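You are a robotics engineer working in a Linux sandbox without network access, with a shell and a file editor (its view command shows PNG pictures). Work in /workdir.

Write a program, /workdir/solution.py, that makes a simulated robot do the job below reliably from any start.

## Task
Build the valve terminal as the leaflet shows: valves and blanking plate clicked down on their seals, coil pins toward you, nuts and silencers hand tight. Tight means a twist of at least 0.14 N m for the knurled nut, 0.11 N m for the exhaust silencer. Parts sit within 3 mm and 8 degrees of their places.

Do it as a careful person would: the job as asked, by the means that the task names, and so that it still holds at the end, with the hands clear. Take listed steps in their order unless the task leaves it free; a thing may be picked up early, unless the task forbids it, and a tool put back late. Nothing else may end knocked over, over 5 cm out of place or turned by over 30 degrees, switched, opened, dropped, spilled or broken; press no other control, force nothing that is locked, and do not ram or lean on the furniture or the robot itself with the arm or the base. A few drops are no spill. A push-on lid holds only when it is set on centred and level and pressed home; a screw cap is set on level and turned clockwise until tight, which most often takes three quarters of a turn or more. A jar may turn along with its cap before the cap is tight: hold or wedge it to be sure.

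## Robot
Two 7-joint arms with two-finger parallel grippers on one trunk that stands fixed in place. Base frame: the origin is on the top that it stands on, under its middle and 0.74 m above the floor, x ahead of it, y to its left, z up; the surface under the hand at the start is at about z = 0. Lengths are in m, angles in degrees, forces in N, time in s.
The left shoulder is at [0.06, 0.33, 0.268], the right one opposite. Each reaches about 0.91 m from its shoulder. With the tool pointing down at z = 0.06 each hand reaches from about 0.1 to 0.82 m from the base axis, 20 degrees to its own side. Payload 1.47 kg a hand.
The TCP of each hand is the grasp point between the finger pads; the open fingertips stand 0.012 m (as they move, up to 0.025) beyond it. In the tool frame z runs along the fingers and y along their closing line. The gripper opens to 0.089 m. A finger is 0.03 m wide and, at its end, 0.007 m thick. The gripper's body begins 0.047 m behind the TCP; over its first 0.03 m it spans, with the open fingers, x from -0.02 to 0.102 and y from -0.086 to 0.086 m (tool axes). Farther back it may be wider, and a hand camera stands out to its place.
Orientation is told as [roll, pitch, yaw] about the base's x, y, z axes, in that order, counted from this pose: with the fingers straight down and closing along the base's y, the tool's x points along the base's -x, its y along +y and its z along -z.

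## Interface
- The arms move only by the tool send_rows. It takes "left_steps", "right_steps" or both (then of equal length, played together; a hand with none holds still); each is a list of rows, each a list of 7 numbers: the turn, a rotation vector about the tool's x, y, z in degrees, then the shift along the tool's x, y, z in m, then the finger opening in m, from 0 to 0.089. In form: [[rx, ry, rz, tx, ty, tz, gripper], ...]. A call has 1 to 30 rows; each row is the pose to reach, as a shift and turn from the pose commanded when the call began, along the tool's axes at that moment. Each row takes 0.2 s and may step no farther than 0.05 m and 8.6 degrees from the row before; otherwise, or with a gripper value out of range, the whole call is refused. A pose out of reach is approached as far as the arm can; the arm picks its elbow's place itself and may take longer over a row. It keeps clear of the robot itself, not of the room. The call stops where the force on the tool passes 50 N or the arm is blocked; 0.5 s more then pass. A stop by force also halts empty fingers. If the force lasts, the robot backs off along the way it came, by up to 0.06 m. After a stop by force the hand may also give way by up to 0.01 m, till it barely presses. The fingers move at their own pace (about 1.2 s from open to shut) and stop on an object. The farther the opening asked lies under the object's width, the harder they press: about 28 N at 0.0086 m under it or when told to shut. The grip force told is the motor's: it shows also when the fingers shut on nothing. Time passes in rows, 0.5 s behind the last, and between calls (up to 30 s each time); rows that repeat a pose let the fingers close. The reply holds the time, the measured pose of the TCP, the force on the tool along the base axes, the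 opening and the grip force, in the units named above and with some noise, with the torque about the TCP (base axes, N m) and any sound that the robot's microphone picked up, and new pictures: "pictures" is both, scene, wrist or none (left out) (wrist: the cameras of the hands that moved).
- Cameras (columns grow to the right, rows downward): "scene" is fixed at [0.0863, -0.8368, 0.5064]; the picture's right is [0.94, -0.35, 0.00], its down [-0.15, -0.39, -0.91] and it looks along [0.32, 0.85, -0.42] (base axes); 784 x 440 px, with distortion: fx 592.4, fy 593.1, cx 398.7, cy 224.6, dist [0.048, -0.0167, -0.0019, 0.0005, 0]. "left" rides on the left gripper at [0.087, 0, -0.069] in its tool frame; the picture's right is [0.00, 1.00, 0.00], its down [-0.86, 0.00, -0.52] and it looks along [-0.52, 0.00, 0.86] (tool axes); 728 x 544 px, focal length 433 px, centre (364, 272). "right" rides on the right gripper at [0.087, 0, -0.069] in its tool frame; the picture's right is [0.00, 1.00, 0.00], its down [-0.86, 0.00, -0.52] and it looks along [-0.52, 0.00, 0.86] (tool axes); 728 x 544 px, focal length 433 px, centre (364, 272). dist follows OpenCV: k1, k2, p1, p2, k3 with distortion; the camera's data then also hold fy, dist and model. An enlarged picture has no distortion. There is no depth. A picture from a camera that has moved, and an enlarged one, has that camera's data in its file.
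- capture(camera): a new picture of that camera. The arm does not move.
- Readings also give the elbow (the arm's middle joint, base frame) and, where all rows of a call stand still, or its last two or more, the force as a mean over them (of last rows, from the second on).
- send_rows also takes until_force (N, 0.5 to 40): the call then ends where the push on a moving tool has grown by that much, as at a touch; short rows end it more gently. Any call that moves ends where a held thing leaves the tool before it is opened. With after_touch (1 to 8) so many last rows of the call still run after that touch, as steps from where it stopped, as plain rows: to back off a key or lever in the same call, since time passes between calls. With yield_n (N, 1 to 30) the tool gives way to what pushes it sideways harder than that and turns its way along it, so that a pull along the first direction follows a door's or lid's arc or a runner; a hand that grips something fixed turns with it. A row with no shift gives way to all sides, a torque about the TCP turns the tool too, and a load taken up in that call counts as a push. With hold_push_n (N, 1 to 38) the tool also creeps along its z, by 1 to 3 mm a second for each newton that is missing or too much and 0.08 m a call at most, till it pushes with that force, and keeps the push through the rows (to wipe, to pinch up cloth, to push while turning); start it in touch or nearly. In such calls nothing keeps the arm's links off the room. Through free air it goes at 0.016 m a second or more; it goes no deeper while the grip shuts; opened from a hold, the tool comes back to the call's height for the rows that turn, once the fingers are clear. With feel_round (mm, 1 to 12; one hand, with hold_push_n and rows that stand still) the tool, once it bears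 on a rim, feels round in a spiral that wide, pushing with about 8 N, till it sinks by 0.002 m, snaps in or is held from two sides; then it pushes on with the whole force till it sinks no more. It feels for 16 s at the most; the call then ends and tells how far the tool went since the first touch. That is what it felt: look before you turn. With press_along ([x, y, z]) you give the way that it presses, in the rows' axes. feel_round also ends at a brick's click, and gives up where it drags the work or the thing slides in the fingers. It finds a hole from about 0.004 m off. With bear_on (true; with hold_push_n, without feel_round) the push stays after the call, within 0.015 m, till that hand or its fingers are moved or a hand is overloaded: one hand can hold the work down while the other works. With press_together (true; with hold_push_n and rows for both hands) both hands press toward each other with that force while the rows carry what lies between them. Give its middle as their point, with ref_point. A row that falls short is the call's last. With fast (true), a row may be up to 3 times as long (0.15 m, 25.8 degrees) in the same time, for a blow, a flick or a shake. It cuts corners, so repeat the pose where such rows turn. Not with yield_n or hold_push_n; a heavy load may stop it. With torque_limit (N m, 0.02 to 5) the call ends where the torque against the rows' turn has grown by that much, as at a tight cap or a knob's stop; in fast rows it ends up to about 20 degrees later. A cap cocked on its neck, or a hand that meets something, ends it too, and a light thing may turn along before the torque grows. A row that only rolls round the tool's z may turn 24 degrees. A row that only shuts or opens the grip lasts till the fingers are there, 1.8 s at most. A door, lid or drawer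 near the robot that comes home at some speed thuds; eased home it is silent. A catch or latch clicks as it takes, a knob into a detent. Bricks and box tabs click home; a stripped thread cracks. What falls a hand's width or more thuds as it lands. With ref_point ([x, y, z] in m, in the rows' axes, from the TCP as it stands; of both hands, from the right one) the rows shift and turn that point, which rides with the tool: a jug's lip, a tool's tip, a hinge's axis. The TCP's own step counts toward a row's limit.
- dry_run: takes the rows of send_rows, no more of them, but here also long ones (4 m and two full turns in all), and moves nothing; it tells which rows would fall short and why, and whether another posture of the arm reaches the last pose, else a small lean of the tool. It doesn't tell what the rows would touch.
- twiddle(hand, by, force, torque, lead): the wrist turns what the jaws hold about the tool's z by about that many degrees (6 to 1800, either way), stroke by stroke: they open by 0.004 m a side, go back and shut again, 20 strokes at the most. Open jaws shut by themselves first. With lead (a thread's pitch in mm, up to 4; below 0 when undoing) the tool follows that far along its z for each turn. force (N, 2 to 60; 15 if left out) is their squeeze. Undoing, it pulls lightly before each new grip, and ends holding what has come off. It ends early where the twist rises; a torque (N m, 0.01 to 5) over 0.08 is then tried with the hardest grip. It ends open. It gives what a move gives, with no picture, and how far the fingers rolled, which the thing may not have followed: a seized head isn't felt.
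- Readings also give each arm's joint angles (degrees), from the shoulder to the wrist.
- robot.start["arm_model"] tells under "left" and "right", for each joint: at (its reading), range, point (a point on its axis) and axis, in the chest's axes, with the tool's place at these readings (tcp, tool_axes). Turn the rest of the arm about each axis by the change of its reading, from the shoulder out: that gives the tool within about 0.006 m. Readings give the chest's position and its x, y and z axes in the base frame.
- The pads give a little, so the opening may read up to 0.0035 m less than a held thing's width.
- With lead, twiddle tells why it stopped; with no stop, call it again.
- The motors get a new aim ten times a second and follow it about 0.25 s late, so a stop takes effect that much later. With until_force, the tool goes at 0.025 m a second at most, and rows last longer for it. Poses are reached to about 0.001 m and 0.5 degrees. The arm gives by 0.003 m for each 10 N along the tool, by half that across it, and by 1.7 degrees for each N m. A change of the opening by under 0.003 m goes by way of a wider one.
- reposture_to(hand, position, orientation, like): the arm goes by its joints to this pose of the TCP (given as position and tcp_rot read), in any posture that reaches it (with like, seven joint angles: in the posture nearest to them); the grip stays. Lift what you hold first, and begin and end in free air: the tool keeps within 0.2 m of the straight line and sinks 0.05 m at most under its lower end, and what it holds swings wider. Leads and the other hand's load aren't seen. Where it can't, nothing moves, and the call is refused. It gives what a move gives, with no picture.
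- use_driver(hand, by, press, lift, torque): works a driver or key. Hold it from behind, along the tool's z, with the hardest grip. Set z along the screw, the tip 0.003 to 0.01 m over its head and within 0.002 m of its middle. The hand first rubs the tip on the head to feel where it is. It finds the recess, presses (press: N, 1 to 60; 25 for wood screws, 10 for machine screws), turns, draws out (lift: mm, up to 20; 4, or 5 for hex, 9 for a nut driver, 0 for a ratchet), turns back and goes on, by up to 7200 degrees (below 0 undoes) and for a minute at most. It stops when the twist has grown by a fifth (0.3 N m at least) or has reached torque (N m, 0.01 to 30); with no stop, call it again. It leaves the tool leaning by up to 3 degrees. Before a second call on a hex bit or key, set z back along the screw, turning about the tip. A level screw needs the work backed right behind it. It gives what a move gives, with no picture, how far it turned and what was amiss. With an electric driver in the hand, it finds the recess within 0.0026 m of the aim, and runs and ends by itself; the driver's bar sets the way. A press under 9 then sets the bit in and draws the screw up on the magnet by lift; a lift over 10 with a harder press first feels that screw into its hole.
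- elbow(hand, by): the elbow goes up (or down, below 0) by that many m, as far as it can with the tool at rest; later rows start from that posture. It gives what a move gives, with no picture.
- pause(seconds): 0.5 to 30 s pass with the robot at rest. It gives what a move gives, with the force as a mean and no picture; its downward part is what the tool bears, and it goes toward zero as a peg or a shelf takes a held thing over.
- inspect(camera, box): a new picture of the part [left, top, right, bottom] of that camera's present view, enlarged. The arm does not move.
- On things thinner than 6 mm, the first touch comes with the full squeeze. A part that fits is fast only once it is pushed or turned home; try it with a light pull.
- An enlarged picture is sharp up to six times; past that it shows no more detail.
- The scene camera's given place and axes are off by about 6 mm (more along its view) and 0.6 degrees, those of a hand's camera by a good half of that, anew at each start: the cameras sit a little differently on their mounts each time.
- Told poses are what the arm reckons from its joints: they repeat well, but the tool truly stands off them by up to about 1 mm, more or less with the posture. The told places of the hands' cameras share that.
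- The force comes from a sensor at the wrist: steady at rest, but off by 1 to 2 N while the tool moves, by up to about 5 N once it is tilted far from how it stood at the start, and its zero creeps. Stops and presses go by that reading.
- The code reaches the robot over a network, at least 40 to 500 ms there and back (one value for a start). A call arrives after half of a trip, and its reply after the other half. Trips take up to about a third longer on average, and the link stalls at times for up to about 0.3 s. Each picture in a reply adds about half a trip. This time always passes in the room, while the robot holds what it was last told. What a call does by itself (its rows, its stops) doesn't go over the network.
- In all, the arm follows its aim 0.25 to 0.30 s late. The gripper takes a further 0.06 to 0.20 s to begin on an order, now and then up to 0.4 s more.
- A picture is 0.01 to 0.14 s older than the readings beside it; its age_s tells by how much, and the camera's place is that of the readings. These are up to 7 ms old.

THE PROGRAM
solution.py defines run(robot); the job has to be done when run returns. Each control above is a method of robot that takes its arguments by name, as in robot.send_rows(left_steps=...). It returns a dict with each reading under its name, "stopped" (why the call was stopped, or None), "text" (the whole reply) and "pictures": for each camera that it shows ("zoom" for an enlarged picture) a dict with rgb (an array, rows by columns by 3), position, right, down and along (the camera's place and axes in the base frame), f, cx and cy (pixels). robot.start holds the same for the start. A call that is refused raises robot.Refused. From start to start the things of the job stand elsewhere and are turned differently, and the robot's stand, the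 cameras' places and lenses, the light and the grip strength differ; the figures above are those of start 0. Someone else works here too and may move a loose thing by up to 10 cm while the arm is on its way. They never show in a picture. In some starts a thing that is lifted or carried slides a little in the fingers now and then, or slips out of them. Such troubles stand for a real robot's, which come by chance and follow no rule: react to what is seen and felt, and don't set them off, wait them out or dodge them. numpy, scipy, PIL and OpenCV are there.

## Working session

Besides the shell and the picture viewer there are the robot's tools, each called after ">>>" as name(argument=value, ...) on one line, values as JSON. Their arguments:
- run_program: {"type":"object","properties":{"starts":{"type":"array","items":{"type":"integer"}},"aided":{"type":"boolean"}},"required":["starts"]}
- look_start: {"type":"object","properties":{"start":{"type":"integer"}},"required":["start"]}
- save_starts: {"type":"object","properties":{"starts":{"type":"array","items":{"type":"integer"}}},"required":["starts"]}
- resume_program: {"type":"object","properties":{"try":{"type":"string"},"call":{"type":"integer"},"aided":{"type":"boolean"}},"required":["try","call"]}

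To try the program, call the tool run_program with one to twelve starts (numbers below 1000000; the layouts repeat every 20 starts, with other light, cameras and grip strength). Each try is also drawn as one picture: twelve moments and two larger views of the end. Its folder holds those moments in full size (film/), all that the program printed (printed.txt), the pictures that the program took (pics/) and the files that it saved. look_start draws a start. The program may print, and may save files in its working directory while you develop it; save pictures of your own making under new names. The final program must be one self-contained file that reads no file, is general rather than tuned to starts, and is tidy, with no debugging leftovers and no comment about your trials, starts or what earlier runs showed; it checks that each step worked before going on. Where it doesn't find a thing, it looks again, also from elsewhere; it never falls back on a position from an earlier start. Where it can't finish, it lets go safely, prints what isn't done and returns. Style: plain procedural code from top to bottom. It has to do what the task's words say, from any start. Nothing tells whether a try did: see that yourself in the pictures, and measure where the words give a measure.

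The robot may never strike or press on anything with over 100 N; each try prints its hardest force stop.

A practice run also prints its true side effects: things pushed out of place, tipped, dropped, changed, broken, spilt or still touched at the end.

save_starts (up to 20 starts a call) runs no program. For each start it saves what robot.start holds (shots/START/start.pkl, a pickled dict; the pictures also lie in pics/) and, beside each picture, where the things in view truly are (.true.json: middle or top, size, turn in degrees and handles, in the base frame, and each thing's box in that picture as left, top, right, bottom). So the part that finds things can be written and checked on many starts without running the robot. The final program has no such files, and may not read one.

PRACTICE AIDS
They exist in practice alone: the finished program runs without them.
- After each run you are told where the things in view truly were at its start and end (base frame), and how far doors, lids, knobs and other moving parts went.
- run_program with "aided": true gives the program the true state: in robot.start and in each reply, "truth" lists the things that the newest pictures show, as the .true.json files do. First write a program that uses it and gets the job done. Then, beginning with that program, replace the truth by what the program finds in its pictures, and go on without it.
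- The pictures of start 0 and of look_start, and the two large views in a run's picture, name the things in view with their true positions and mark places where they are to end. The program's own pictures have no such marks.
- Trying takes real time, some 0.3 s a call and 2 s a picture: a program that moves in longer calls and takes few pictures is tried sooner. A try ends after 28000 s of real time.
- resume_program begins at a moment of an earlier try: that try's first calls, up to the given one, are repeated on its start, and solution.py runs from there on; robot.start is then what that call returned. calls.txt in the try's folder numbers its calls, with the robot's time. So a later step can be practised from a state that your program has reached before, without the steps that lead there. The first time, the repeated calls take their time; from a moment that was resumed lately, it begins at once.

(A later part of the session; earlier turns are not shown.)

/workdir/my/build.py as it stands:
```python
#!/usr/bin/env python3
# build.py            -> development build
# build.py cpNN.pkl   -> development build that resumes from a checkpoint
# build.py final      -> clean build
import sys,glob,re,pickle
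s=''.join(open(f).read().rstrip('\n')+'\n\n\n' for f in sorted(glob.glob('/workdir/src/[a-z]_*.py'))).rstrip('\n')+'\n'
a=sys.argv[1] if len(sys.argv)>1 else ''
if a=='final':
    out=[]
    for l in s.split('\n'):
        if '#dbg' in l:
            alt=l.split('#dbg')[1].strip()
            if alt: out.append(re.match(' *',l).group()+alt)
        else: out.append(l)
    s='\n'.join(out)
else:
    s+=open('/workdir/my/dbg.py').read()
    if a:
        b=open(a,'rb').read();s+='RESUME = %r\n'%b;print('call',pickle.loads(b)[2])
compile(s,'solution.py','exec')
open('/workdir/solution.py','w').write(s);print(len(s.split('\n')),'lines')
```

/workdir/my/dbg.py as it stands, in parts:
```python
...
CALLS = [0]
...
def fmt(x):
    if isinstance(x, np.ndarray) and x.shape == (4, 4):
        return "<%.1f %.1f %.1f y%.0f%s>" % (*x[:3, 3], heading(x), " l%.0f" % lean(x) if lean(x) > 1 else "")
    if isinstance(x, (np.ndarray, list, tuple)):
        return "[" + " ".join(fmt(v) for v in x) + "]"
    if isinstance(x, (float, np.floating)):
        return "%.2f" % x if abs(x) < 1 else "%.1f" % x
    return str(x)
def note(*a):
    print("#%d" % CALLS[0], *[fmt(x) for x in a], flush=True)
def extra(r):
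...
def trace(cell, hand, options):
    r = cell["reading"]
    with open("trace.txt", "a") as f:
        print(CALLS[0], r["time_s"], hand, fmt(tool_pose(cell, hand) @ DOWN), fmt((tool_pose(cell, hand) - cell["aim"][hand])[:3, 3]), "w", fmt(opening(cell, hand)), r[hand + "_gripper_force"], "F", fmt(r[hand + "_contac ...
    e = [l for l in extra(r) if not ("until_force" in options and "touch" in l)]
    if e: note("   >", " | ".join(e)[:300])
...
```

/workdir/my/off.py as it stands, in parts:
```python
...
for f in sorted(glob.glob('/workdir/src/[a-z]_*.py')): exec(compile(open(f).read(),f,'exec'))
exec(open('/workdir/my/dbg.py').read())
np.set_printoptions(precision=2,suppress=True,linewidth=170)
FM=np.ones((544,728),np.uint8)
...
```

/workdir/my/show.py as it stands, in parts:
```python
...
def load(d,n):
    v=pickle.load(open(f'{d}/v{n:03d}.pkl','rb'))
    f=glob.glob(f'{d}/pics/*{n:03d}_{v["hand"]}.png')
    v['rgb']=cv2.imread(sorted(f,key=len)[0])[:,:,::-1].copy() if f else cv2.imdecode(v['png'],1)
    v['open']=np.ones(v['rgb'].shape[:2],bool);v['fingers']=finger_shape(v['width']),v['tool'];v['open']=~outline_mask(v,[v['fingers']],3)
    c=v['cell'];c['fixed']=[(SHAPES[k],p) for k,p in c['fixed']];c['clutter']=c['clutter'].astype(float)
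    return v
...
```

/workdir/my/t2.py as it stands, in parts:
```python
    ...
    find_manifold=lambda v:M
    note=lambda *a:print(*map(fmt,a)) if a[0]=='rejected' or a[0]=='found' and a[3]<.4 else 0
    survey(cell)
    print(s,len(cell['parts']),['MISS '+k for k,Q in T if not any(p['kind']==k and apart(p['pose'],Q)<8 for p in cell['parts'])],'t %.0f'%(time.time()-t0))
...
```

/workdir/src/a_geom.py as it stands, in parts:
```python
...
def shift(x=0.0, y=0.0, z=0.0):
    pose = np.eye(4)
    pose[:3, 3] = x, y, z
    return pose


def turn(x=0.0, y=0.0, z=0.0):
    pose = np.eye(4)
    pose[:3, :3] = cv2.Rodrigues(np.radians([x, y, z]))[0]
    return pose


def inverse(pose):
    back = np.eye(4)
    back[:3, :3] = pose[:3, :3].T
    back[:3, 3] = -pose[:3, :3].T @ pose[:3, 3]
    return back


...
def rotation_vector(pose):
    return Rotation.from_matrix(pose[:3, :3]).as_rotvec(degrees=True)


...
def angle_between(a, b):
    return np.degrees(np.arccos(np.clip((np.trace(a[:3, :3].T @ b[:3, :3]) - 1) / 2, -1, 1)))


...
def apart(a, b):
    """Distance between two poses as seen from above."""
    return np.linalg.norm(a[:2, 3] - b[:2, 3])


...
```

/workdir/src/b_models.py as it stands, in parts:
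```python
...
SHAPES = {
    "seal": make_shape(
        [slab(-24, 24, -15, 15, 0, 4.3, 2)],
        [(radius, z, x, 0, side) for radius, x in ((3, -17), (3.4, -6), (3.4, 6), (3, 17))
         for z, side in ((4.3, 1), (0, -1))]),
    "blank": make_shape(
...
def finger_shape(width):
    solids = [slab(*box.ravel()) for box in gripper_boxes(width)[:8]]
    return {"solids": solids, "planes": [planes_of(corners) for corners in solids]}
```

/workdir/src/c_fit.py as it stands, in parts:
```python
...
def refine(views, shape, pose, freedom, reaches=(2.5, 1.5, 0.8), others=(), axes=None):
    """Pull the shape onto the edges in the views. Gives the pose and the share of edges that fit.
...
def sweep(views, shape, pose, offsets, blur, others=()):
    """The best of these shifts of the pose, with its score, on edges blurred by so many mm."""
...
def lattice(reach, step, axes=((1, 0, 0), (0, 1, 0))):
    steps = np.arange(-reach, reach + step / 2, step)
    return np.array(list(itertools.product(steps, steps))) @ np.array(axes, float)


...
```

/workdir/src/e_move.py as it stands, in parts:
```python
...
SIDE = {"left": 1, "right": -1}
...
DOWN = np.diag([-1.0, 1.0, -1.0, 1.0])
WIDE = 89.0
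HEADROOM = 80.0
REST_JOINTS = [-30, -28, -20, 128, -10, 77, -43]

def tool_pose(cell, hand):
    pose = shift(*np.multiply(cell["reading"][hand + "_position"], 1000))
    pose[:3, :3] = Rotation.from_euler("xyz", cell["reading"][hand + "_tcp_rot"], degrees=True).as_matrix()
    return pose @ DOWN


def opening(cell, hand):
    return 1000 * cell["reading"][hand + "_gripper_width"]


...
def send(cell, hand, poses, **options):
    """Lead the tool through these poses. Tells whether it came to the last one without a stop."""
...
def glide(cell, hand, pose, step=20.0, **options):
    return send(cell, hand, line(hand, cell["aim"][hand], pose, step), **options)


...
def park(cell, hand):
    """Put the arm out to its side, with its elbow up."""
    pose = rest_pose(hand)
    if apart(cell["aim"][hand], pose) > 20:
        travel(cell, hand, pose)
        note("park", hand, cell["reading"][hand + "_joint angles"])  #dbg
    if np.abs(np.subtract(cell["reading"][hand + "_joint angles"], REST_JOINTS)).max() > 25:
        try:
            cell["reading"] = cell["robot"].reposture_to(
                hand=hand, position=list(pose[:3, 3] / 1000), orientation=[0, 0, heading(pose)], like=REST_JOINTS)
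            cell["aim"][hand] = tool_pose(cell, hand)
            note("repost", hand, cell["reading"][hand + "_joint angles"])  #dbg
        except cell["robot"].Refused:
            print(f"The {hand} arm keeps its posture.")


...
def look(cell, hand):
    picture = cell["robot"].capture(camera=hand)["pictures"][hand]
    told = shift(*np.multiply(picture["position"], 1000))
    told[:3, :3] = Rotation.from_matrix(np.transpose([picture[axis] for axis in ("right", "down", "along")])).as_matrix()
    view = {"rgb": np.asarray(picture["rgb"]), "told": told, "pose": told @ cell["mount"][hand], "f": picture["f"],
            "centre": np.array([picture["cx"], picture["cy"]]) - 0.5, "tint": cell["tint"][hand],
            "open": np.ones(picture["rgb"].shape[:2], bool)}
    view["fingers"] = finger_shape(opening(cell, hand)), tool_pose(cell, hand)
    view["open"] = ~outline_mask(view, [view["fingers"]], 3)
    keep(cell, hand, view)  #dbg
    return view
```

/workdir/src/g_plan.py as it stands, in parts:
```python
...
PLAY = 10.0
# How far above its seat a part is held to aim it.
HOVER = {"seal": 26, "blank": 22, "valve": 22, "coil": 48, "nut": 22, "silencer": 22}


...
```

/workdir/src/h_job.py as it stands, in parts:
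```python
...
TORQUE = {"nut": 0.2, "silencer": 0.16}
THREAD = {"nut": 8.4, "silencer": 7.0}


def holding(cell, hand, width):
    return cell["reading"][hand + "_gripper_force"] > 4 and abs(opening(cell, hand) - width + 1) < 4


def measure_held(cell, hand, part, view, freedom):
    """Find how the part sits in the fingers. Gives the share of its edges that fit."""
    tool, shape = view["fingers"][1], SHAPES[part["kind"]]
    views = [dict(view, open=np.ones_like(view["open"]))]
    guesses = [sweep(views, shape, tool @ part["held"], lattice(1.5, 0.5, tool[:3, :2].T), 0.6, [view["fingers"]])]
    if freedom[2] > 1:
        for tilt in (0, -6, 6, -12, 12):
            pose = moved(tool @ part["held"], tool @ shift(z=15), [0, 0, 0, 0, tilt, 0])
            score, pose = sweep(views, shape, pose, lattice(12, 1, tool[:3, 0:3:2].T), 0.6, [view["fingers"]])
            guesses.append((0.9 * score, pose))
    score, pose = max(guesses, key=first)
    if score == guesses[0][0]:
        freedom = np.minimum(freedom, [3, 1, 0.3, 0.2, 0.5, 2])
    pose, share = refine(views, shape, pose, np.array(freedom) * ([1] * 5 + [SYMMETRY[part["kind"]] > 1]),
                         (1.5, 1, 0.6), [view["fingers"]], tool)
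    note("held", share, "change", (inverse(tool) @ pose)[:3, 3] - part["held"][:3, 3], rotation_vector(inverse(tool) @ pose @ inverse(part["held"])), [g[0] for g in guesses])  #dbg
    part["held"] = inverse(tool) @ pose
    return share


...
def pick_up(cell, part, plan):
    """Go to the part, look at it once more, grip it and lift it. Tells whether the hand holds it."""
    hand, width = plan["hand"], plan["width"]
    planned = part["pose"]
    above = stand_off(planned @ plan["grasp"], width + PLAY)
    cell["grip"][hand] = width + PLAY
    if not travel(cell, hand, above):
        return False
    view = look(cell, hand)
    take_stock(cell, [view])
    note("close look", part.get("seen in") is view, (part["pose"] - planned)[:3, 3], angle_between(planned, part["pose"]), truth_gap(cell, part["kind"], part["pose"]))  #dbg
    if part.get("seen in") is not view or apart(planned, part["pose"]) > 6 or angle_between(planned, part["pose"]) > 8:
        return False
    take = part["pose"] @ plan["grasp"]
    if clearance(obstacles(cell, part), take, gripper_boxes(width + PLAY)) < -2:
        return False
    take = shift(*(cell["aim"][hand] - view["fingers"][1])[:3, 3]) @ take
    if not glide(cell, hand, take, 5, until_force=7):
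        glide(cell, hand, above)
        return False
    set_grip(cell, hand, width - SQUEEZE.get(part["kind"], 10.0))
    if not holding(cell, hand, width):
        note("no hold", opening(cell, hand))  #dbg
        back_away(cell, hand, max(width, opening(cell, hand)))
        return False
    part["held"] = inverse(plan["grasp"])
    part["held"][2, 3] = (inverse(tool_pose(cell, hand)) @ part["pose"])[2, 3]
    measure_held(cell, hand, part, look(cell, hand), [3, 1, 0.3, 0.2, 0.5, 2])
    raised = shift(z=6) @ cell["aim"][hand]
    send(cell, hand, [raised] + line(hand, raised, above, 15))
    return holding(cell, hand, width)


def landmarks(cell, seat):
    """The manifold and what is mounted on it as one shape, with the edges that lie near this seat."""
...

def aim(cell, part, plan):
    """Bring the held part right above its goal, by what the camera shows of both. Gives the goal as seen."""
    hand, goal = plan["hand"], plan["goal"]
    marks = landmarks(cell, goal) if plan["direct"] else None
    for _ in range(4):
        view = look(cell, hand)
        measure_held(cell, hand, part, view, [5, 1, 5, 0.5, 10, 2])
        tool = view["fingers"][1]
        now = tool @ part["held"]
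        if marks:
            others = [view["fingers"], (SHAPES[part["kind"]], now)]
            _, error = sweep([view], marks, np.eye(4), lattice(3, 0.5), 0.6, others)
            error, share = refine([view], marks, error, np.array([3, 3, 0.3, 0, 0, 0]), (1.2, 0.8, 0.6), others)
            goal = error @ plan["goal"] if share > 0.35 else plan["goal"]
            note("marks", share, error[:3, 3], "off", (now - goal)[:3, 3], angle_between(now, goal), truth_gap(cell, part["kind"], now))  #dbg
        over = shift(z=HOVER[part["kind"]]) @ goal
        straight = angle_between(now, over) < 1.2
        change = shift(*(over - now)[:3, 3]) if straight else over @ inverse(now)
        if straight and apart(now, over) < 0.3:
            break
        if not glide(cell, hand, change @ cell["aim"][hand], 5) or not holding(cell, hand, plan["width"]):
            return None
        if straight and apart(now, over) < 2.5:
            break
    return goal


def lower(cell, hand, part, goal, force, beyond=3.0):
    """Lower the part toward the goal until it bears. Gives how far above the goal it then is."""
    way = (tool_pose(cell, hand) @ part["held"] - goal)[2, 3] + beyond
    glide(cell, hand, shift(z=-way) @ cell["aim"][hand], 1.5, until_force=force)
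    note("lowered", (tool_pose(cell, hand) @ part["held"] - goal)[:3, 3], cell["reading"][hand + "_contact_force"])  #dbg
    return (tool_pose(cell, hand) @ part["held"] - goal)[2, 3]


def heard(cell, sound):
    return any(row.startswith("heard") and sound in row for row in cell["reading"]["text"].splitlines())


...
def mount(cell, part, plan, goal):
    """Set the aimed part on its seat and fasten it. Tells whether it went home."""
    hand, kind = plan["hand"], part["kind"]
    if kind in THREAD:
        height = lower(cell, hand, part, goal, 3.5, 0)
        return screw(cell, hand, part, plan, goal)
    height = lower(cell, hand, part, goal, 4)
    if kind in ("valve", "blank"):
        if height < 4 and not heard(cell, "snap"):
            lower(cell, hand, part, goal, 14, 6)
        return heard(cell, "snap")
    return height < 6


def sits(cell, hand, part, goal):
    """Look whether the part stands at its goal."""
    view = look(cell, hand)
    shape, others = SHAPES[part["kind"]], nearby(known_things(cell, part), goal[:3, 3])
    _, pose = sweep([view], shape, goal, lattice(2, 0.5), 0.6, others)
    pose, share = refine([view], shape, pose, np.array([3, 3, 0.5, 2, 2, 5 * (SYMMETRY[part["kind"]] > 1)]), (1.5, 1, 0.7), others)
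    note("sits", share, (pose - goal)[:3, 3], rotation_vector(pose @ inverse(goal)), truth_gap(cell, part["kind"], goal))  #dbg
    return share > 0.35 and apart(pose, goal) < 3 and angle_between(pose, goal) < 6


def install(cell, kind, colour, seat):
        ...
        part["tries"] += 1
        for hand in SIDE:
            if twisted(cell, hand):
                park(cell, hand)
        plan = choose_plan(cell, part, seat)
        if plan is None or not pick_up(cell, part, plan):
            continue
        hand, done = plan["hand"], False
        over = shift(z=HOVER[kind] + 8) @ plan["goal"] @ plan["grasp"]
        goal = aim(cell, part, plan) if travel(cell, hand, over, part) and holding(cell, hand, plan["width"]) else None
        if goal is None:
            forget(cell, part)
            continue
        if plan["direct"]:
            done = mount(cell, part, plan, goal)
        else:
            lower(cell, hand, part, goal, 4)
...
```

View /workdir/my/t.png

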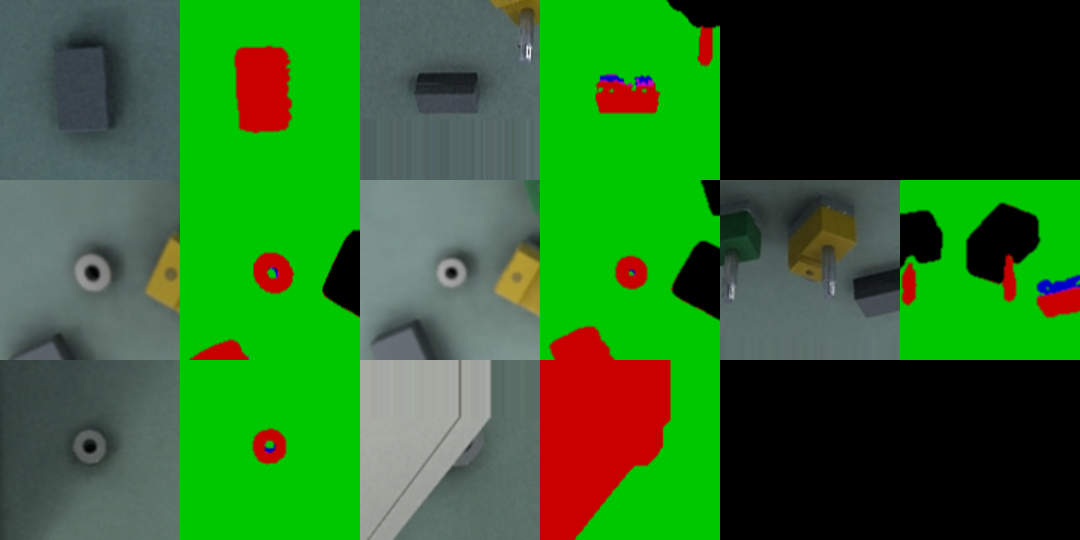

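```bash
cd /workdir && tail -22 runs/008_start10/calls.txt | cut -c1-90; ls runs/008_start10/pics/*.png | wc -l; ls runs/008_start10/v*.pkl | wc -l
python3 - <<'EOF'
s=open('/workdir/my/show.py').read()
a=s.index("    f=glob.glob(f'{d}/pics");b=s.index("    v['open']")
s=s[:a]+"""    N=sorted(int(os.path.basename(f)[1:-4]) for f in glob.glob(f'{d}/v*.pkl'))
    F=sorted(glob.glob(f'{d}/pics/*.png'),key=lambda f:int(os.path.basename(f).split('_')[0]))
    v['rgb']=cv2.imread(F[N.index(n)-len(N)])[:,:,::-1].copy()
"""+s[b:]
open('/workdir/my/show.py','w').write(s)
EOF
my/show.py 008_start10 132 135 138
```

```text
125 238.4 s send_rows
126 240.1 s send_rows
127 241.3 s send_rows
128 242.6 s send_rows
129 242.8 s capture
130 243.4 s dry_run
131 247.9 s send_rows
132 248.0 s capture
133 251.9 s send_rows
134 253.5 s send_rows
135 253.7 s capture
136 255.8 s send_rows
137 260.6 s send_rows
138 260.8 s capture
139 262.0 s send_rows
140 265.0 s send_rows
141 266.3 s send_rows
142 267.6 s send_rows
143 268.8 s send_rows
144 273.4 s send_rows
145 274.3 s reposture_to
146 275.2 s reposture_to
44
41
```

View /workdir/my/t.png

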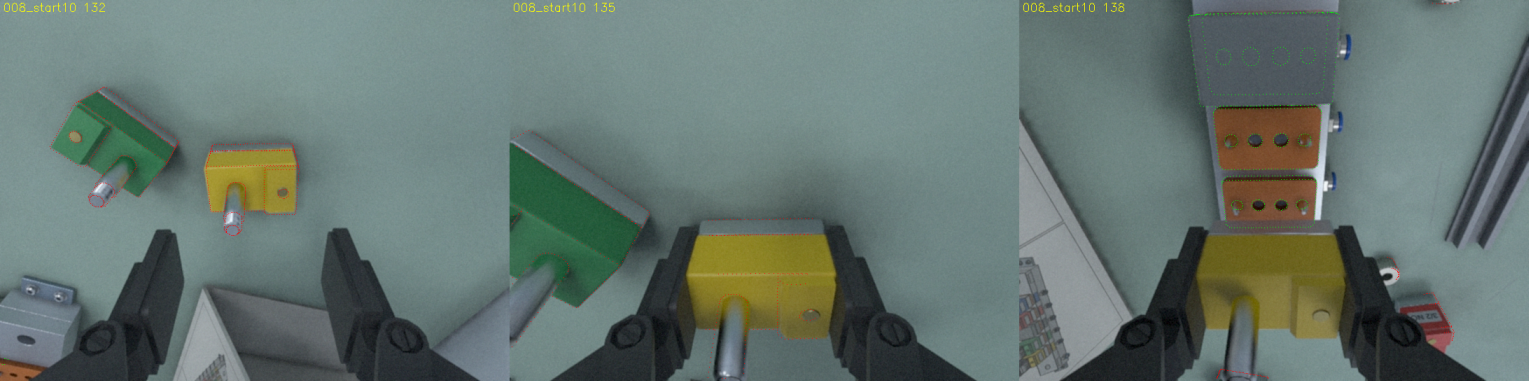

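```bash
cd /workdir && cat > my/t3.py <<'EOF'
exec(open('/workdir/my/off.py').read())
C=[]
for s in range(20):
    st=pickle.load(open(f'shots/{s}/start.pkl','rb'))
    for h in SIDE:
        p=st['pictures'][h];T=shift(*np.multiply(p['position'],1000));T[:3,:3]=np.array([p['right'],p['down'],p['along']]).T
        c=inverse(tool_pose({'reading':st},h))@T;C.append([*c[:3,3],*rotation_vector(c@turn(z=-90))])
C=np.array(C);print(C.mean(0),C.std(0));print(C[:4])
CAM=shift(*C.mean(0)[:3])@turn(*C.mean(0)[3:])@turn(z=90)
for f in sorted(glob.glob('runs/008_start10/v*.pkl'))[-16:]:
    v=pickle.load(open(f,'rb'));t=v['told']@inverse(CAM);a=v['cell']['aim'][v['hand']]
    print(f[-7:-4],'read-aim',(v['tool']-a)[:3,3],'pic-aim',(t-a)[:3,3],rotation_vector(t@inverse(a)))
EOF
python3 my/t3.py
```

```text
[ 86.53   0.03 -69.76  -0.01 -31.15   0.02] [0.53 0.52 0.34 0.07 0.06 0.08]
[[ 87.     0.55 -70.    -0.01 -31.12   0.18]
 [ 86.62   0.5  -69.75   0.02 -31.18   0.08]
 [ 86.28   0.55 -70.05  -0.02 -31.04   0.09]
 [ 86.2    0.55 -69.6    0.03 -31.02   0.08]]
080 read-aim [ 0.29  0.17 -0.3 ] pic-aim [-0.36  0.53  0.34] [ 0.06 -0.08 -0.03]
083 read-aim [-0.55 -0.29 -0.01] pic-aim [-0.79  0.22  0.18] [ 0.29 -0.19 -0.02]
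086 read-aim [-0.04 -0.06 -0.62] pic-aim [-0.63  0.53 -0.24] [ 0.28 -0.18  0.08]
089 read-aim [-0.26  0.12 -0.6 ] pic-aim [-0.12  0.51 -0.14] [0.21 0.01 0.1 ]
095 read-aim [-0.4  -0.37 -0.8 ] pic-aim [-0.68  0.38 -0.47] [-0.01 -0.01  0.05]
100 read-aim [-0.79 -0.34 -0.61] pic-aim [-0.61  0.55 -0.33] [0.12 0.16 0.02]
103 read-aim [-0.98  0.16 -0.62] pic-aim [-0.53  1.18 -0.57] [0.07 0.12 0.  ]
106 read-aim [-0.77 -0.48 -0.5 ] pic-aim [-0.6   0.42 -0.45] [-0.14 -0.   -0.15]
112 read-aim [-0.1  -0.33 -0.2 ] pic-aim [ 0.09  0.4  -0.08] [ 0.08 -0.   -0.02]
117 read-aim [-0.29 -0.1   0.19] pic-aim [-0.38  0.67  0.52] [-0.2 -0.1 -0. ]
120 read-aim [ 0.08 -0.22 -0.22] pic-aim [-0.33  0.51  0.01] [ 0.2   0.14 -0.  ]
123 read-aim [-0.36 -0.08 -0.01] pic-aim [-0.56  0.44  0.42] [-0.01  0.16  0.15]
129 read-aim [-0.7 -0.7  0.7] pic-aim [-0.94  0.12  1.13] [-0.01 -0.01 -0.01]
132 read-aim [ 0.43 -1.59  0.99] pic-aim [ 0.16 -0.45  1.22] [-0.1   0.09 -0.16]
135 read-aim [ 0.68 -0.52  0.28] pic-aim [0.59 0.26 0.61] [-0.02  0.07 -0.23]
138 read-aim [-1.14 -0.78  0.19] pic-aim [-1.08 -0.4   0.68] [-0.04 -0.1  -0.35]
```

```bash
cd /workdir && cat > my/t3.py <<'EOF'
exec(open('/workdir/my/off.py').read())
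CAM=shift(86.6,0,-69.5)@turn(y=-31.15)@turn(z=90)
for s in (1,3,10):
  for h in SIDE:
    D=[]
    for f in sorted(glob.glob(f'runs/008_start{s}/v*.pkl')):
        v=pickle.load(open(f,'rb'));t=v['told']@inverse(CAM);a=v['cell']['aim'][v['hand']]
        if v['hand']==h: D.append([*(t-v['tool'])[:3,3],*(inverse(v['tool'])@t)[:3,3],*rotation_vector(inverse(v['tool'])@t),*(t-a)[:3,3],*(v['tool']-a)[:3,3]])
    D=np.array(D);print(s,h,len(D),D.mean(0)[:9],'\n     std',D.std(0))
EOF
python3 my/t3.py
```

```text
1 left 19 [ 0.21  0.61  0.38 -0.16 -0.37 -0.37 -0.01 -0.02  0.05] 
     std [0.15 0.16 0.16 0.44 0.33 0.17 0.04 0.03 0.04 1.01 0.9  1.27 1.04 0.83 1.25]
1 right 23 [ 0.43  0.5   0.19  0.5   0.22 -0.18  0.03  0.02  0.04] 
     std [0.15 0.14 0.16 0.2  0.38 0.15 0.03 0.04 0.03 1.29 0.41 0.62 1.35 0.42 0.6 ]
3 left 14 [ 0.47 -0.43  0.37  0.5   0.02 -0.34 -0.05  0.01 -0.02] 
     std [0.19 0.21 0.22 0.23 0.45 0.23 0.03 0.04 0.04 0.33 0.25 0.59 0.23 0.29 0.55]
3 right 22 [ 0.29 -0.56  0.36 -0.32  0.32 -0.35  0.04 -0.05 -0.03] 
     std [0.21 0.16 0.15 0.42 0.31 0.15 0.05 0.04 0.04 0.53 0.5  0.55 0.58 0.47 0.58]
10 left 27 [-0.23  0.72  0.58 -0.29 -0.05 -0.58  0.01 -0.    0.  ] 
     std [0.21 0.21 0.16 0.54 0.53 0.16 0.03 0.03 0.03 0.37 0.4  0.38 0.44 0.44 0.39]
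10 right 14 [ 0.31  0.8   0.29  0.57 -0.06 -0.28  0.    0.02  0.02] 
     std [0.12 0.12 0.15 0.43 0.5  0.17 0.04 0.03 0.04 0.59 0.28 0.87 0.55 0.23 0.84]
```

```bash
cd /workdir && python3 - <<'EOF'
s=open('src/e_move.py').read()
s=s.replace("REST_JOINTS = [-30, -28, -20, 128, -10, 77, -43]","REST_JOINTS = [-55, -30, 0, 132, 0, 77, 0]")
s=s.replace("REST_JOINTS)).max() > 25","REST_JOINTS)).max() > 35")
s=s.replace("WIDE = 89.0\n","CAMERA = shift(86.6, 0, -69.8) @ turn(y=-31.15) @ turn(z=90)\nWIDE = 89.0\n")
s=s.replace("finger_shape(opening(cell, hand)), tool_pose(cell, hand)","finger_shape(opening(cell, hand)), told @ inverse(CAMERA)")
open('src/e_move.py','w').write(s)
s=open('src/g_plan.py').read()
s=s.replace('''# How far above its seat a part is held to aim it.
HOVER = {"seal": 26, "blank": 22, "valve": 22, "coil": 48, "nut": 22, "silencer": 22}
''','')
open('src/g_plan.py','w').write(s)
s=open('src/h_job.py').read()
s=s.replace('''THREAD = {"nut": 8.4, "silencer": 7.0}
''','''# How far above its seat a part first meets the pins, the stem or the thread.
ENTRY = {"seal": 12, "blank": 8, "valve": 8, "coil": 36, "nut": 9, "silencer": 8}
''').replace("if kind in THREAD","if kind in TORQUE").replace("HOVER[kind] + 8","ENTRY[kind] + 20")
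s=s.replace('''    part["held"] = inverse(plan["grasp"])
    part["held"][2, 3] = (inverse(tool_pose(cell, hand)) @ part["pose"])[2, 3]
    measure_held(cell, hand, part, look(cell, hand), [3, 1, 0.3, 0.2, 0.5, 2])
''','''    view = look(cell, hand)
    part["held"] = inverse(plan["grasp"])
    part["held"][2, 3] = (inverse(view["fingers"][1]) @ part["pose"])[2, 3]
    measure_held(cell, hand, part, view, [3, 1, 0.1, 0.2, 0.3, 2])
''').replace("[3, 1, 0.3, 0.2, 0.5, 2])\n    pose, share","[3, 1, 0.1, 0.2, 0.3, 2])\n    pose, share")
a=s.index('def aim(');b=s.index('def lower(')
s=s[:a]+'''def aim(cell, part, plan):
    """Bring the held part right above its goal, by what the camera shows of both. Gives the goal as seen."""
    hand, goal = plan["hand"], plan["goal"]
    for attempt in range(5):
        view = look(cell, hand)
        measure_held(cell, hand, part, view, [5, 1, 5, 0.5, 10, 2])
        now = view["fingers"][1] @ part["held"]
        if plan["direct"] and attempt < 2:
            marks, others = landmarks(cell, goal), [view["fingers"], (SHAPES[part["kind"]], now)]
            _, error = sweep([view], marks, np.eye(4), lattice(3, 0.5), 0.6, others)
            error, share = refine([view], marks, error, np.array([3, 3, 0.3, 0, 0, 0]), (1.2, 0.8, 0.6), others)
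            if share > 0.4:
                goal = error @ plan["goal"]
            note("marks", share, error[:3, 3])  #dbg
        note("off", (now - goal)[:3, 3], rotation_vector(now @ inverse(goal)))  #dbg
        over = shift(z=ENTRY[part["kind"]] + 6) @ goal
        straight = angle_between(now, over) < (1.5 if attempt else 0.7)
        if straight and attempt and apart(now, over) < 0.5:
            break
        change = shift(*(over - now)[:3, 3]) if straight else over @ inverse(now)
        if not glide(cell, hand, change @ cell["aim"][hand], 5) or not holding(cell, hand, plan["width"]):
            return None
    return goal


'''+s[b:]
a=s.index('    height = lower(cell, hand, part, goal, 4)\n');b=s.index('def sits(')
s=s[:a]+'''    clicks = kind in ("valve", "blank")
    height = lower(cell, hand, part, goal, 10 if clicks else 5, 5 if clicks else 2)
    if not (heard(cell, "snap") if clicks else height < 6):
        send(cell, hand, [cell["aim"][hand]] * 3, hold_push_n=15 if clicks else 8, feel_round=3)
        cell["aim"][hand] = tool_pose(cell, hand)
        height = (tool_pose(cell, hand) @ part["held"] - goal)[2, 3]
        note("felt", (tool_pose(cell, hand) @ part["held"] - goal)[:3, 3])  #dbg
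    return heard(cell, "snap") if clicks else height < 6


'''+s[b:]
open('src/h_job.py','w').write(s)
s=open('my/dbg.py').read()
s=s.replace('''    print("#%d" % CALLS[0], *[fmt(x) for x in a], flush=True)''','''    with open("notes.txt", "a") as f: print("#%d" % CALLS[0], *[fmt(x) for x in a], file=f)''')
s=s.replace('''"until_force" in options and "touch" in l''','''"until_force" in options and "as much as was asked" in l''')
open('my/dbg.py','w').write(s)
s=open('my/off.py').read()
s=s.replace("np.set_printoptions","note=lambda *a:print(*map(fmt,a))\nnp.set_printoptions")
open('my/off.py','w').write(s)
EOF
my/build.py
```

```text
1356 lines
```

>>> run_program(starts=[1,3,10,5], aided=true)

```text
start 1: the program ran to its end; ended at 613 s after 402 calls; force stops 0; side effects: none; picture: runs/009_start1/film.png
truly, at the start (base frame, m): seal plate middle [0.2, 0.204, 0.012], turned -88.0 degrees; solenoid coil middle [0.237, -0.178, 0.014], turned -34.0 degrees; seal plate middle [0.202, 0.142, 0.012], turned -88.0 degrees; solenoid coil middle [0.23, -0.304, 0.014], turned 168.0 degrees; seal plate middle [0.204, 0.08, 0.012], turned -88.0 degrees; seal plate middle [0.206, 0.018, 0.012], turned -88.0 degrees; solenoid coil middle [0.575, -0.2, 0.014], turned -71.0 degrees; seal plate middle [0.207, -0.044, 0.012], turned -88.0 degrees; solenoid coil middle [0.276, -0.111, 0.014], turned 138.0 degrees; switching valve middle [0.265, 0.053, 0.033], turned -9.0 degrees; knurled nut middle [0.411, -0.081, 0.006], turned -63.0 degrees; switching valve middle [0.423, 0.152, 0.033], turned -163.0 degrees; knurled nut middle [0.145, -0.008, 0.006], turned 1.0 degrees; blanking plate middle [0.452, 0.373, 0.009], turned -58.0 degrees; switching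 valve middle [0.415, 0.3, 0.033], turned -117.0 degrees; knurled nut middle [0.52, -0.213, 0.006], turned 56.0 degrees
truly, at the end (base frame, m): seal plate middle [0.34, -0.002, 0.032], turned -90.0 degrees; solenoid coil middle [0.346, 0.105, 0.078], turned -90.0 degrees; seal plate middle [0.34, 0.142, 0.032], turned -90.0 degrees; solenoid coil middle [0.346, 0.034, 0.078], turned -91.0 degrees; seal plate middle [0.34, 0.106, 0.032], turned -90.0 degrees; solenoid coil middle [0.566, -0.23, 0.014], turned -123.0 degrees; seal plate middle [0.34, 0.034, 0.032], turned -90.0 degrees; solenoid coil middle [0.347, 0.142, 0.078], turned -91.0 degrees; switching valve middle [0.34, 0.142, 0.068], turned -90.0 degrees; knurled nut middle [0.411, -0.081, 0.006], turned -63.0 degrees; switching valve middle [0.34, 0.106, 0.068], turned -90.0 degrees; knurled nut middle [0.145, -0.008, 0.006], turned 1.0 degrees; blanking plate middle [0.34, 0.07, 0.044], turned -90.0 degrees; switching valve middle [0.34, 0.034, 0.068], turned -89.0 degrees; knurled nut middle [0.52, -0.213, 0.006], turned 56.0 degrees; switching valve middle [0.34, -0.002, 0.068], turned -90.0 degrees
Not done: black coil, grey nut, grey nut, grey nut, grey nut, brown silencer, brown silencer

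start 3: the program ran to its end; ended at 911 s after 505 calls; force stops 0; side effects: none; picture: runs/009_start3/film.png
truly, at the start (base frame, m): seal plate middle [0.293, 0.12, 0.012], turned -85.0 degrees; solenoid coil middle [0.439, -0.119, 0.014], turned -21.0 degrees; seal plate middle [0.298, 0.058, 0.012], turned -85.0 degrees; solenoid coil middle [0.586, -0.293, 0.014], turned 155.0 degrees; seal plate middle [0.304, -0.004, 0.012], turned -85.0 degrees; seal plate middle [0.309, -0.066, 0.012], turned -85.0 degrees; solenoid coil middle [0.299, -0.284, 0.014], turned 104.0 degrees; seal plate middle [0.314, -0.128, 0.012], turned -85.0 degrees; solenoid coil middle [0.485, -0.058, 0.014], turned -175.0 degrees; switching valve middle [0.394, 0.256, 0.033], turned 155.0 degrees; knurled nut middle [0.394, 0.314, 0.006], turned -39.0 degrees; switching valve middle [0.467, 0.26, 0.033], turned 112.0 degrees; knurled nut middle [0.495, 0.084, 0.006], turned 88.0 degrees; blanking plate middle [0.331, 0.336, 0.009], turned -63.0 degrees; switching valve middle [0.528, 0.328, 0.033], turned -169.0 degrees; knurled nut middle [0.238, 0.084, 0.006], turned 166.0 degrees
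truly, at the end (base frame, m): seal plate middle [0.39, -0.052, 0.032], turned -91.0 degrees; solenoid coil middle [0.397, 0.056, 0.078], turned -95.0 degrees; seal plate middle [0.39, 0.092, 0.032], turned -90.0 degrees; solenoid coil middle [0.397, -0.052, 0.078], turned -91.0 degrees; seal plate middle [0.39, 0.056, 0.032], turned -90.0 degrees; solenoid coil middle [0.396, -0.016, 0.078], turned -94.0 degrees; solenoid coil middle [0.397, 0.092, 0.078], turned -88.0 degrees; switching valve middle [0.39, 0.092, 0.068], turned -92.0 degrees; knurled nut middle [0.399, -0.052, 0.1], turned 111.0 degrees; switching valve middle [0.39, 0.056, 0.068], turned -91.0 degrees; knurled nut middle [0.399, 0.092, 0.1], turned -41.0 degrees; blanking plate middle [0.39, 0.02, 0.044], turned -90.0 degrees; switching valve middle [0.39, -0.016, 0.068], turned -92.0 degrees; knurled nut middle [0.399, -0.016, 0.1], turned 25.0 degrees; switching valve middle [0.39, -0.052, 0.068], turned -91.0 degrees; knurled nut middle [0.399, 0.056, 0.101], turned 39.0 degrees
Not done: brown silencer, brown silencer

start 10: the program ran to its end; ended at 512 s after 355 calls; force stops 0; side effects: none; picture: runs/009_start10/film.png
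truly, at the start (base frame, m): seal plate middle [0.251, 0.172, 0.012], turned -92.0 degrees; solenoid coil middle [0.32, -0.126, 0.014], turned -159.0 degrees; seal plate middle [0.248, 0.11, 0.012], turned -92.0 degrees; solenoid coil middle [0.404, -0.278, 0.014], turned 122.0 degrees; seal plate middle [0.246, 0.048, 0.012], turned -92.0 degrees; seal plate middle [0.243, -0.014, 0.012], turned -92.0 degrees; solenoid coil middle [0.248, -0.192, 0.014], turned -75.0 degrees; seal plate middle [0.241, -0.076, 0.012], turned -92.0 degrees; solenoid coil middle [0.536, -0.298, 0.014], turned 98.0 degrees; switching valve middle [0.502, 0.394, 0.033], turned 116.0 degrees; knurled nut middle [0.359, -0.199, 0.006], turned -123.0 degrees; switching valve middle [0.425, 0.385, 0.033], turned -109.0 degrees; knurled nut middle [0.154, 0.201, 0.006], turned 109.0 degrees; blanking plate middle [0.326, 0.418, 0.009], turned -173.0 degrees; switching valve middle [0.271, 0.281, 0.033], turned 9.0 degrees; knurled nut middle [0.307, 0.222, 0.006], turned -114.0 degrees
truly, at the end (base frame, m): solenoid coil middle [0.396, 0.141, 0.078], turned -90.0 degrees; seal plate middle [0.39, 0.106, 0.032], turned -90.0 degrees; solenoid coil middle [0.353, -0.322, 0.018], turned 111.0 degrees; seal plate middle [0.39, 0.07, 0.032], turned -89.0 degrees; solenoid coil middle [0.396, 0.106, 0.079], turned -89.0 degrees; seal plate middle [0.39, -0.002, 0.032], turned -90.0 degrees; solenoid coil middle [0.397, 0.034, 0.078], turned -90.0 degrees; switching valve middle [0.39, 0.142, 0.068], turned -90.0 degrees; knurled nut middle [0.359, -0.199, 0.006], turned -123.0 degrees; switching valve middle [0.39, 0.106, 0.069], turned -90.0 degrees; knurled nut middle [0.154, 0.201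, 0.006], turned 109.0 degrees; blanking plate middle [0.39, 0.07, 0.044], turned 90.0 degrees; switching valve middle [0.39, 0.034, 0.068], turned -89.0 degrees; knurled nut middle [0.307, 0.222, 0.006], turned -114.0 degrees; switching valve middle [0.39, -0.002, 0.068], turned -90.0 degrees; knurled nut middle [0.309, 0.044, 0.006], turned -172.0 degrees
Not done: black coil, grey nut, grey nut, grey nut, grey nut, brown silencer, brown silencer

start 5: the program ran to its end; ended at 633 s after 399 calls; force stops 0; side effects: none; picture: runs/009_start5/film.png
truly, at the start (base frame, m): seal plate middle [0.22, 0.194, 0.012], turned -90.0 degrees; solenoid coil middle [0.278, 0.125, 0.014], turned -170.0 degrees; seal plate middle [0.22, 0.132, 0.012], turned -90.0 degrees; solenoid coil middle [0.34, -0.17, 0.014], turned 77.0 degrees; seal plate middle [0.22, 0.07, 0.012], turned -90.0 degrees; seal plate middle [0.22, 0.008, 0.012], turned -90.0 degrees; solenoid coil middle [0.413, 0.109, 0.014], turned 177.0 degrees; seal plate middle [0.22, -0.054, 0.012], turned -90.0 degrees; solenoid coil middle [0.299, -0.279, 0.014], turned 41.0 degrees; switching valve middle [0.313, 0.448, 0.033], turned -77.0 degrees; knurled nut middle [0.434, 0.219, 0.006], turned 42.0 degrees; switching valve middle [0.132, 0.13, 0.033], turned 59.0 degrees; knurled nut middle [0.413, 0.018, 0.006], turned 75.0 degrees; blanking plate middle [0.558, 0.333, 0.009], turned 122.0 degrees; switching valve middle [0.28, 0.188, 0.033], turned -14.0 degrees; knurled nut middle [0.415, 0.287, 0.006], turned -106.0 degrees
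truly, at the end (base frame, m): seal plate middle [0.34, -0.002, 0.032], turned -90.0 degrees; solenoid coil middle [0.346, 0.141, 0.079], turned -90.0 degrees; seal plate middle [0.339, 0.143, 0.032], turned -90.0 degrees; solenoid coil middle [0.25, -0.059, 0.017], turned 68.0 degrees; seal plate middle [0.34, 0.107, 0.032], turned -90.0 degrees; seal plate middle [0.34, 0.07, 0.032], turned -90.0 degrees; solenoid coil middle [0.346, 0.106, 0.078], turned -90.0 degrees; seal plate middle [0.34, 0.034, 0.032], turned -91.0 degrees; solenoid coil middle [0.347, 0.034, 0.078], turned -90.0 degrees; switching valve middle [0.34, 0.142, 0.069], turned -90.0 degrees; knurled nut middle [0.434, 0.219, 0.006], turned 42.0 degrees; switching valve middle [0.34, 0.106, 0.068], turned -90.0 degrees; knurled nut middle [0.413, 0.018, 0.006], turned 75.0 degrees; blanking plate middle [0.34, 0.07, 0.044], turned 90.0 degrees; switching valve middle [0.34, 0.034, 0.068], turned -91.0 degrees; switching valve middle [0.34, -0.002, 0.068], turned -89.0 degrees
Not done: black coil, grey nut, grey nut, grey nut, grey nut, brown silencer, brown silencer
```

```bash
cd /workdir; for s in 1 10 5; do echo "--- $s"; sed -n '/===== 13/,$p' runs/009_start$s/notes.txt | grep -v "park\|repost\|rejected" | cut -c1-170 | head -12; done; echo; sed -n '/===== 17/,$p' runs/009_start3/notes.txt | cut -c1-210 | head -50
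```

```text
--- 1
#303 ===== 13 coil black t 462.3 real 635
#306 plan right direct 6.3 w 36 <580.1 -200.9 43.0 y-166> <346.0 -1.3 107.4 y90>
#308 close look True [0.33 0.52 0.00] 0.51 truth[-3.5 1.4 -0.00]
#310 no hold 28.1
#314 plan right direct 5.3 w 36 <580.5 -200.4 43.0 y-166> <346.0 -1.3 107.4 y90>
#316 close look True [0.03 -3.1 0.00] 4.9 truth[-3.3 1.6 -0.00]
#318 no hold 28.1
#322 plan right direct 5.2 w 36 <580.3 -203.6 43.0 y-170> <346.0 -1.3 107.4 y90>
#324 close look True [0.05 -3.9 0.00] 4.3 truth[-3.1 1.5 -0.00]
#326 no hold 28.1
#330 plan right direct 5.2 w 36 <580.1 -207.5 43.0 y-175> <346.0 -1.3 107.4 y90>
#332 close look True [-0.70 -3.4 0.00] 4.5 truth[-3.2 1.9 -0.00]
--- 10
#305 ===== 13 coil black t 486.8 real 674
#308 dry left hand would fall short: row 6, 7, 8, 9, 10, 11, 12, 13, 14, 15, 16 (row 6: the arm is stretched; short by 0.053 m and 10.0 degrees; another posture of the ar
#309 dry right hand would fall short: row 4, 5, 6, 7, 8 (row 4: joint 4, 7 at its end (1 is at the shoulder); short by 0.085 m and 0.0 degrees; another posture of the arm
#310 dry right hand would fall short: row 4, 5, 6, 7, 8 (row 4: joint 4, 7 at its end (1 is at the shoulder); short by 0.085 m and 0.0 degrees; another posture of the arm
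#311 dry left hand would fall short: row 6, 7, 8, 9, 10, 11 (row 6: the arm is stretched; short by 0.057 m and 10.0 degrees; another posture of the arm reaches the last p
#312 dry left hand would fall short: row 6, 7, 8, 9, 10, 11, 12, 13, 14, 15, 16 (row 6: the arm is stretched; short by 0.053 m and 10.0 degrees; another posture of the ar
#313 dry right hand would fall short: row 4, 5, 6, 7, 8 (row 4: joint 4, 7 at its end (1 is at the shoulder); short by 0.085 m and 0.0 degrees; another posture of the arm
#314 dry right hand would fall short: row 4, 5, 6, 7, 8 (row 4: joint 4, 7 at its end (1 is at the shoulder); short by 0.085 m and 0.0 degrees; another posture of the arm
#315 dry left hand would fall short: row 6, 7, 8, 9, 10, 11 (row 6: the arm is stretched; short by 0.057 m and 10.0 degrees; another posture of the arm reaches the last p
#316 dry left hand would fall short: row 6, 7, 8, 9, 10, 11, 12, 13, 14, 15, 16 (row 6: the arm is stretched; short by 0.053 m and 10.0 degrees; another posture of the ar
#317 dry right hand would fall short: row 4, 5, 6, 7, 8 (row 4: joint 4, 7 at its end (1 is at the shoulder); short by 0.085 m and 0.0 degrees; another posture of the arm
#318 dry right hand would fall short: row 4, 5, 6, 7, 8 (row 4: joint 4, 7 at its end (1 is at the shoulder); short by 0.085 m and 0.0 degrees; another posture of the arm
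--- 5
#328 ===== 13 coil black t 538.1 real 719
#330 found coil black 0.47 <249.1 -58.1 26.7 y173 l180>
#332 plan left put down 41.3 w 28 <253.7 -58.7 35.8 y173 l30> <181.1 -153.2 25.7 y166 l60>
#334 lost coil black 0.00 <249.1 -58.1 26.7 y173 l180>
#334 found coil black 0.45 <255.3 -45.0 13.9 y-9 l90>
#334 close look False [0.00 0.00 0.00] 0.00 
#335 dry left hand would fall short: row 9, 10, 11, 12 (row 9: the arm would meet the other arm; short by 0.006 m and 8.0 degrees; another posture of the arm reaches the 
#336 plan left put down 56.1 w 36 <248.6 -68.4 37.4 y81 l30> <213.4 -158.5 24.2 y-15 l60>
#338 close look True [-1.6 1.6 0.00] 5.9 truth[-5.8 -14.4 -13.9]
#340 no hold 39.2
#344 dry left hand would fall short: row 7, 8, 9 (row 7: the arm would meet the other arm; short by 0.012 m and 18.0 degrees; another posture of the arm reaches the last 
#345 plan left put down 52.6 w 36 <244.6 -65.9 37.4 y75 l30> <213.4 -158.5 24.2 y-15 l60>

#429 ===== 17 nut grey t 739.0 real 1130
#430 park left [-158.0 58.5 131.4 129.1 -39.9 96.1 41.2]
#431 repost left [-54.0 -29.3 -0.70 132.5 -0.50 76.8 0.80]
#432 plan left direct 1.0 w 18.6 <395.6 312.9 26.7 y-80> <399.3 -53.3 118.2 y-123>
#434 close look True [0.59 0.38 0.00] 0.00 truth[-2.2 0.68 0.00]
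#437 held 0.96 change [0.07 0.28 -0.00] [-0.00 -0.03 -0.00] [0.54]
#440 held 0.91 change [0.05 0.07 -0.00] [0.00 -0.03 -0.00] [0.56 0.51 0.51 0.46 0.47 0.40]
#440 marks 0.79 [1.2 -0.53 -0.11]
#440 off [-4.1 -0.21 30.6] [-0.17 0.31 -0.29]
#442 held 0.83 change [0.13 0.14 -0.00] [-0.00 -0.02 0.00] [0.56 0.51 0.51 0.44 0.48 0.39]
#442 marks 0.83 [1.5 -0.27 -0.06]
#442 off [1.00 -0.23 15.0] [-0.18 0.29 -0.28]
#444 held 0.88 change [-0.02 -0.02 -0.00] [-0.00 -0.02 0.00] [0.57 0.52 0.52 0.44 0.47 0.39]
#444 off [-0.33 0.06 14.9] [-0.20 0.30 -0.28]
#445 lowered [-0.57 0.40 8.1] [0.00 -0.40 -0.20]
#446 stroke 239.9 6.8 [-0.80 0.40 2.5] [0.10 -0.03 0.03] 17.8 [-97.2 -18.7 143.3 115.3 14.3 50.5 -137.6]
#450 stroke 283.7 5.0 [1.7 0.60 2.3] [0.12 0.00 0.01] 17.8 [-90.0 -20.9 135.4 115.4 18.5 50.8 -123.3]
#454 stroke 285.4 2.7 [0.10 0.40 2.4] [0.10 0.04 0.03] 18.9 [-89.1 -21.4 134.4 115.7 19.6 50.5 -135.5]
#458 stroke 284.3 0.33 [-0.10 0.20 2.8] [0.09 -0.02 0.02] 18.9 [-85.8 -23.3 130.6 115.4 22.5 51.1 -122.2]
#462    > stopped in row 14 (left hand): the torque grew by the amount asked; the commanded pose is now the measured one
#462 stroke 285.8 -0.37 [0.30 -0.40 0.80] [0.06 -0.04 -0.02] 17.8 [-73.9 -32.1 115.8 114.4 35.1 55.8 -44.7]
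#466 sits 0.48 [-1.5 0.97 0.06] [0.80 0.51 0.00] truth[-1.8 1.6 3.6]
#466 ===== 18 silencer brown t 825.2 real 1254
#467 park left [-73.9 -30.8 14.4 132.6 7.5 77.7 -7.8]
#468 plan right direct 1.0 w 19.6 <350.5 -201.8 61.2 y-60> <390.5 140.7 83.2 y-20>
#470 close look True [-2.6 1.5 0.00] 0.00 
#473 held 0.76 change [0.68 0.37 0.01] [-0.01 0.01 0.00] [0.44]
#476 held 0.80 change [-0.02 0.07 0.00] [-0.02 0.02 0.00] [0.45 0.41 0.44 0.43 0.37 0.38]
#476 marks 0.79 [-0.64 0.96 0.16]
#476 off [0.64 -0.97 30.5] [-0.20 0.10 0.26]
#478 held 0.80 change [0.09 0.02 0.00] [-0.02 0.02 0.00] [0.47 0.42 0.43 0.45 0.38 0.45]
#478 marks 0.78 [-0.46 0.75 0.09]
#478 off [-0.11 0.62 14.0] [-0.17 0.12 0.28]
#480 held 0.80 change [-0.03 -0.00 0.00] [-0.02 0.02 0.00] [0.47 0.42 0.43 0.44 0.38 0.45]
#480 off [-0.07 0.74 14.0] [-0.13 0.12 0.28]
#482 held 0.78 change [0.00 0.02 0.00] [-0.02 0.01 0.00] [0.47 0.42 0.43 0.43 0.39 0.44]
#482 off [0.60 -0.00 13.8] [-0.12 0.14 0.26]
#484 held 0.82 change [0.02 0.01 0.00] [-0.02 0.01 0.00] [0.47 0.42 0.42 0.45 0.38 0.45]
#484 off [-0.14 -0.21 13.8] [-0.08 0.12 0.28]
#485 lowered [-1.4 1.1 2.3] [-0.80 2.2 -0.80]
#487 stroke 262.0 1.2 [-1.5 -2.7 1.7] [0.08 0.07 0.03] 19.6 [83.7 34.5 -33.7 100.4 23.3 52.5 135.9]
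#491 stroke 286.7 0.14 [-1.4 -2.3 2.9] [-0.03 -0.03 0.03] 19.2 [78.8 33.0 -27.7 100.7 18.9 51.2 137.7]
#495 stroke 286.8 -2.8 [-1.1 -0.70 1.8] [-0.02 -0.03 0.03] 19.6 [74.7 32.2 -22.8 101.0 15.8 50.0 137.1]
#499    > stopped in row 19 (right hand): the torque grew by the amount asked; the commanded pose is now the measured one
#499 stroke 285.8 -5.4 [-0.10 -0.10 -0.10] [0.04 -0.07 -0.17] 19.2 [66.7 31.0 -13.4 101.4 9.3 48.7 110.4]
#503 sits 0.90 [1.4 -2.9 -0.25] [-0.68 -0.58 -0.00] 
#504 park right [27.5 -61.6 -50.0 127.7 -42.8 99.2 44.5]
#505 repost right [-54.4 -29.1 -0.50 132.4 -0.20 76.8 0.10]
```

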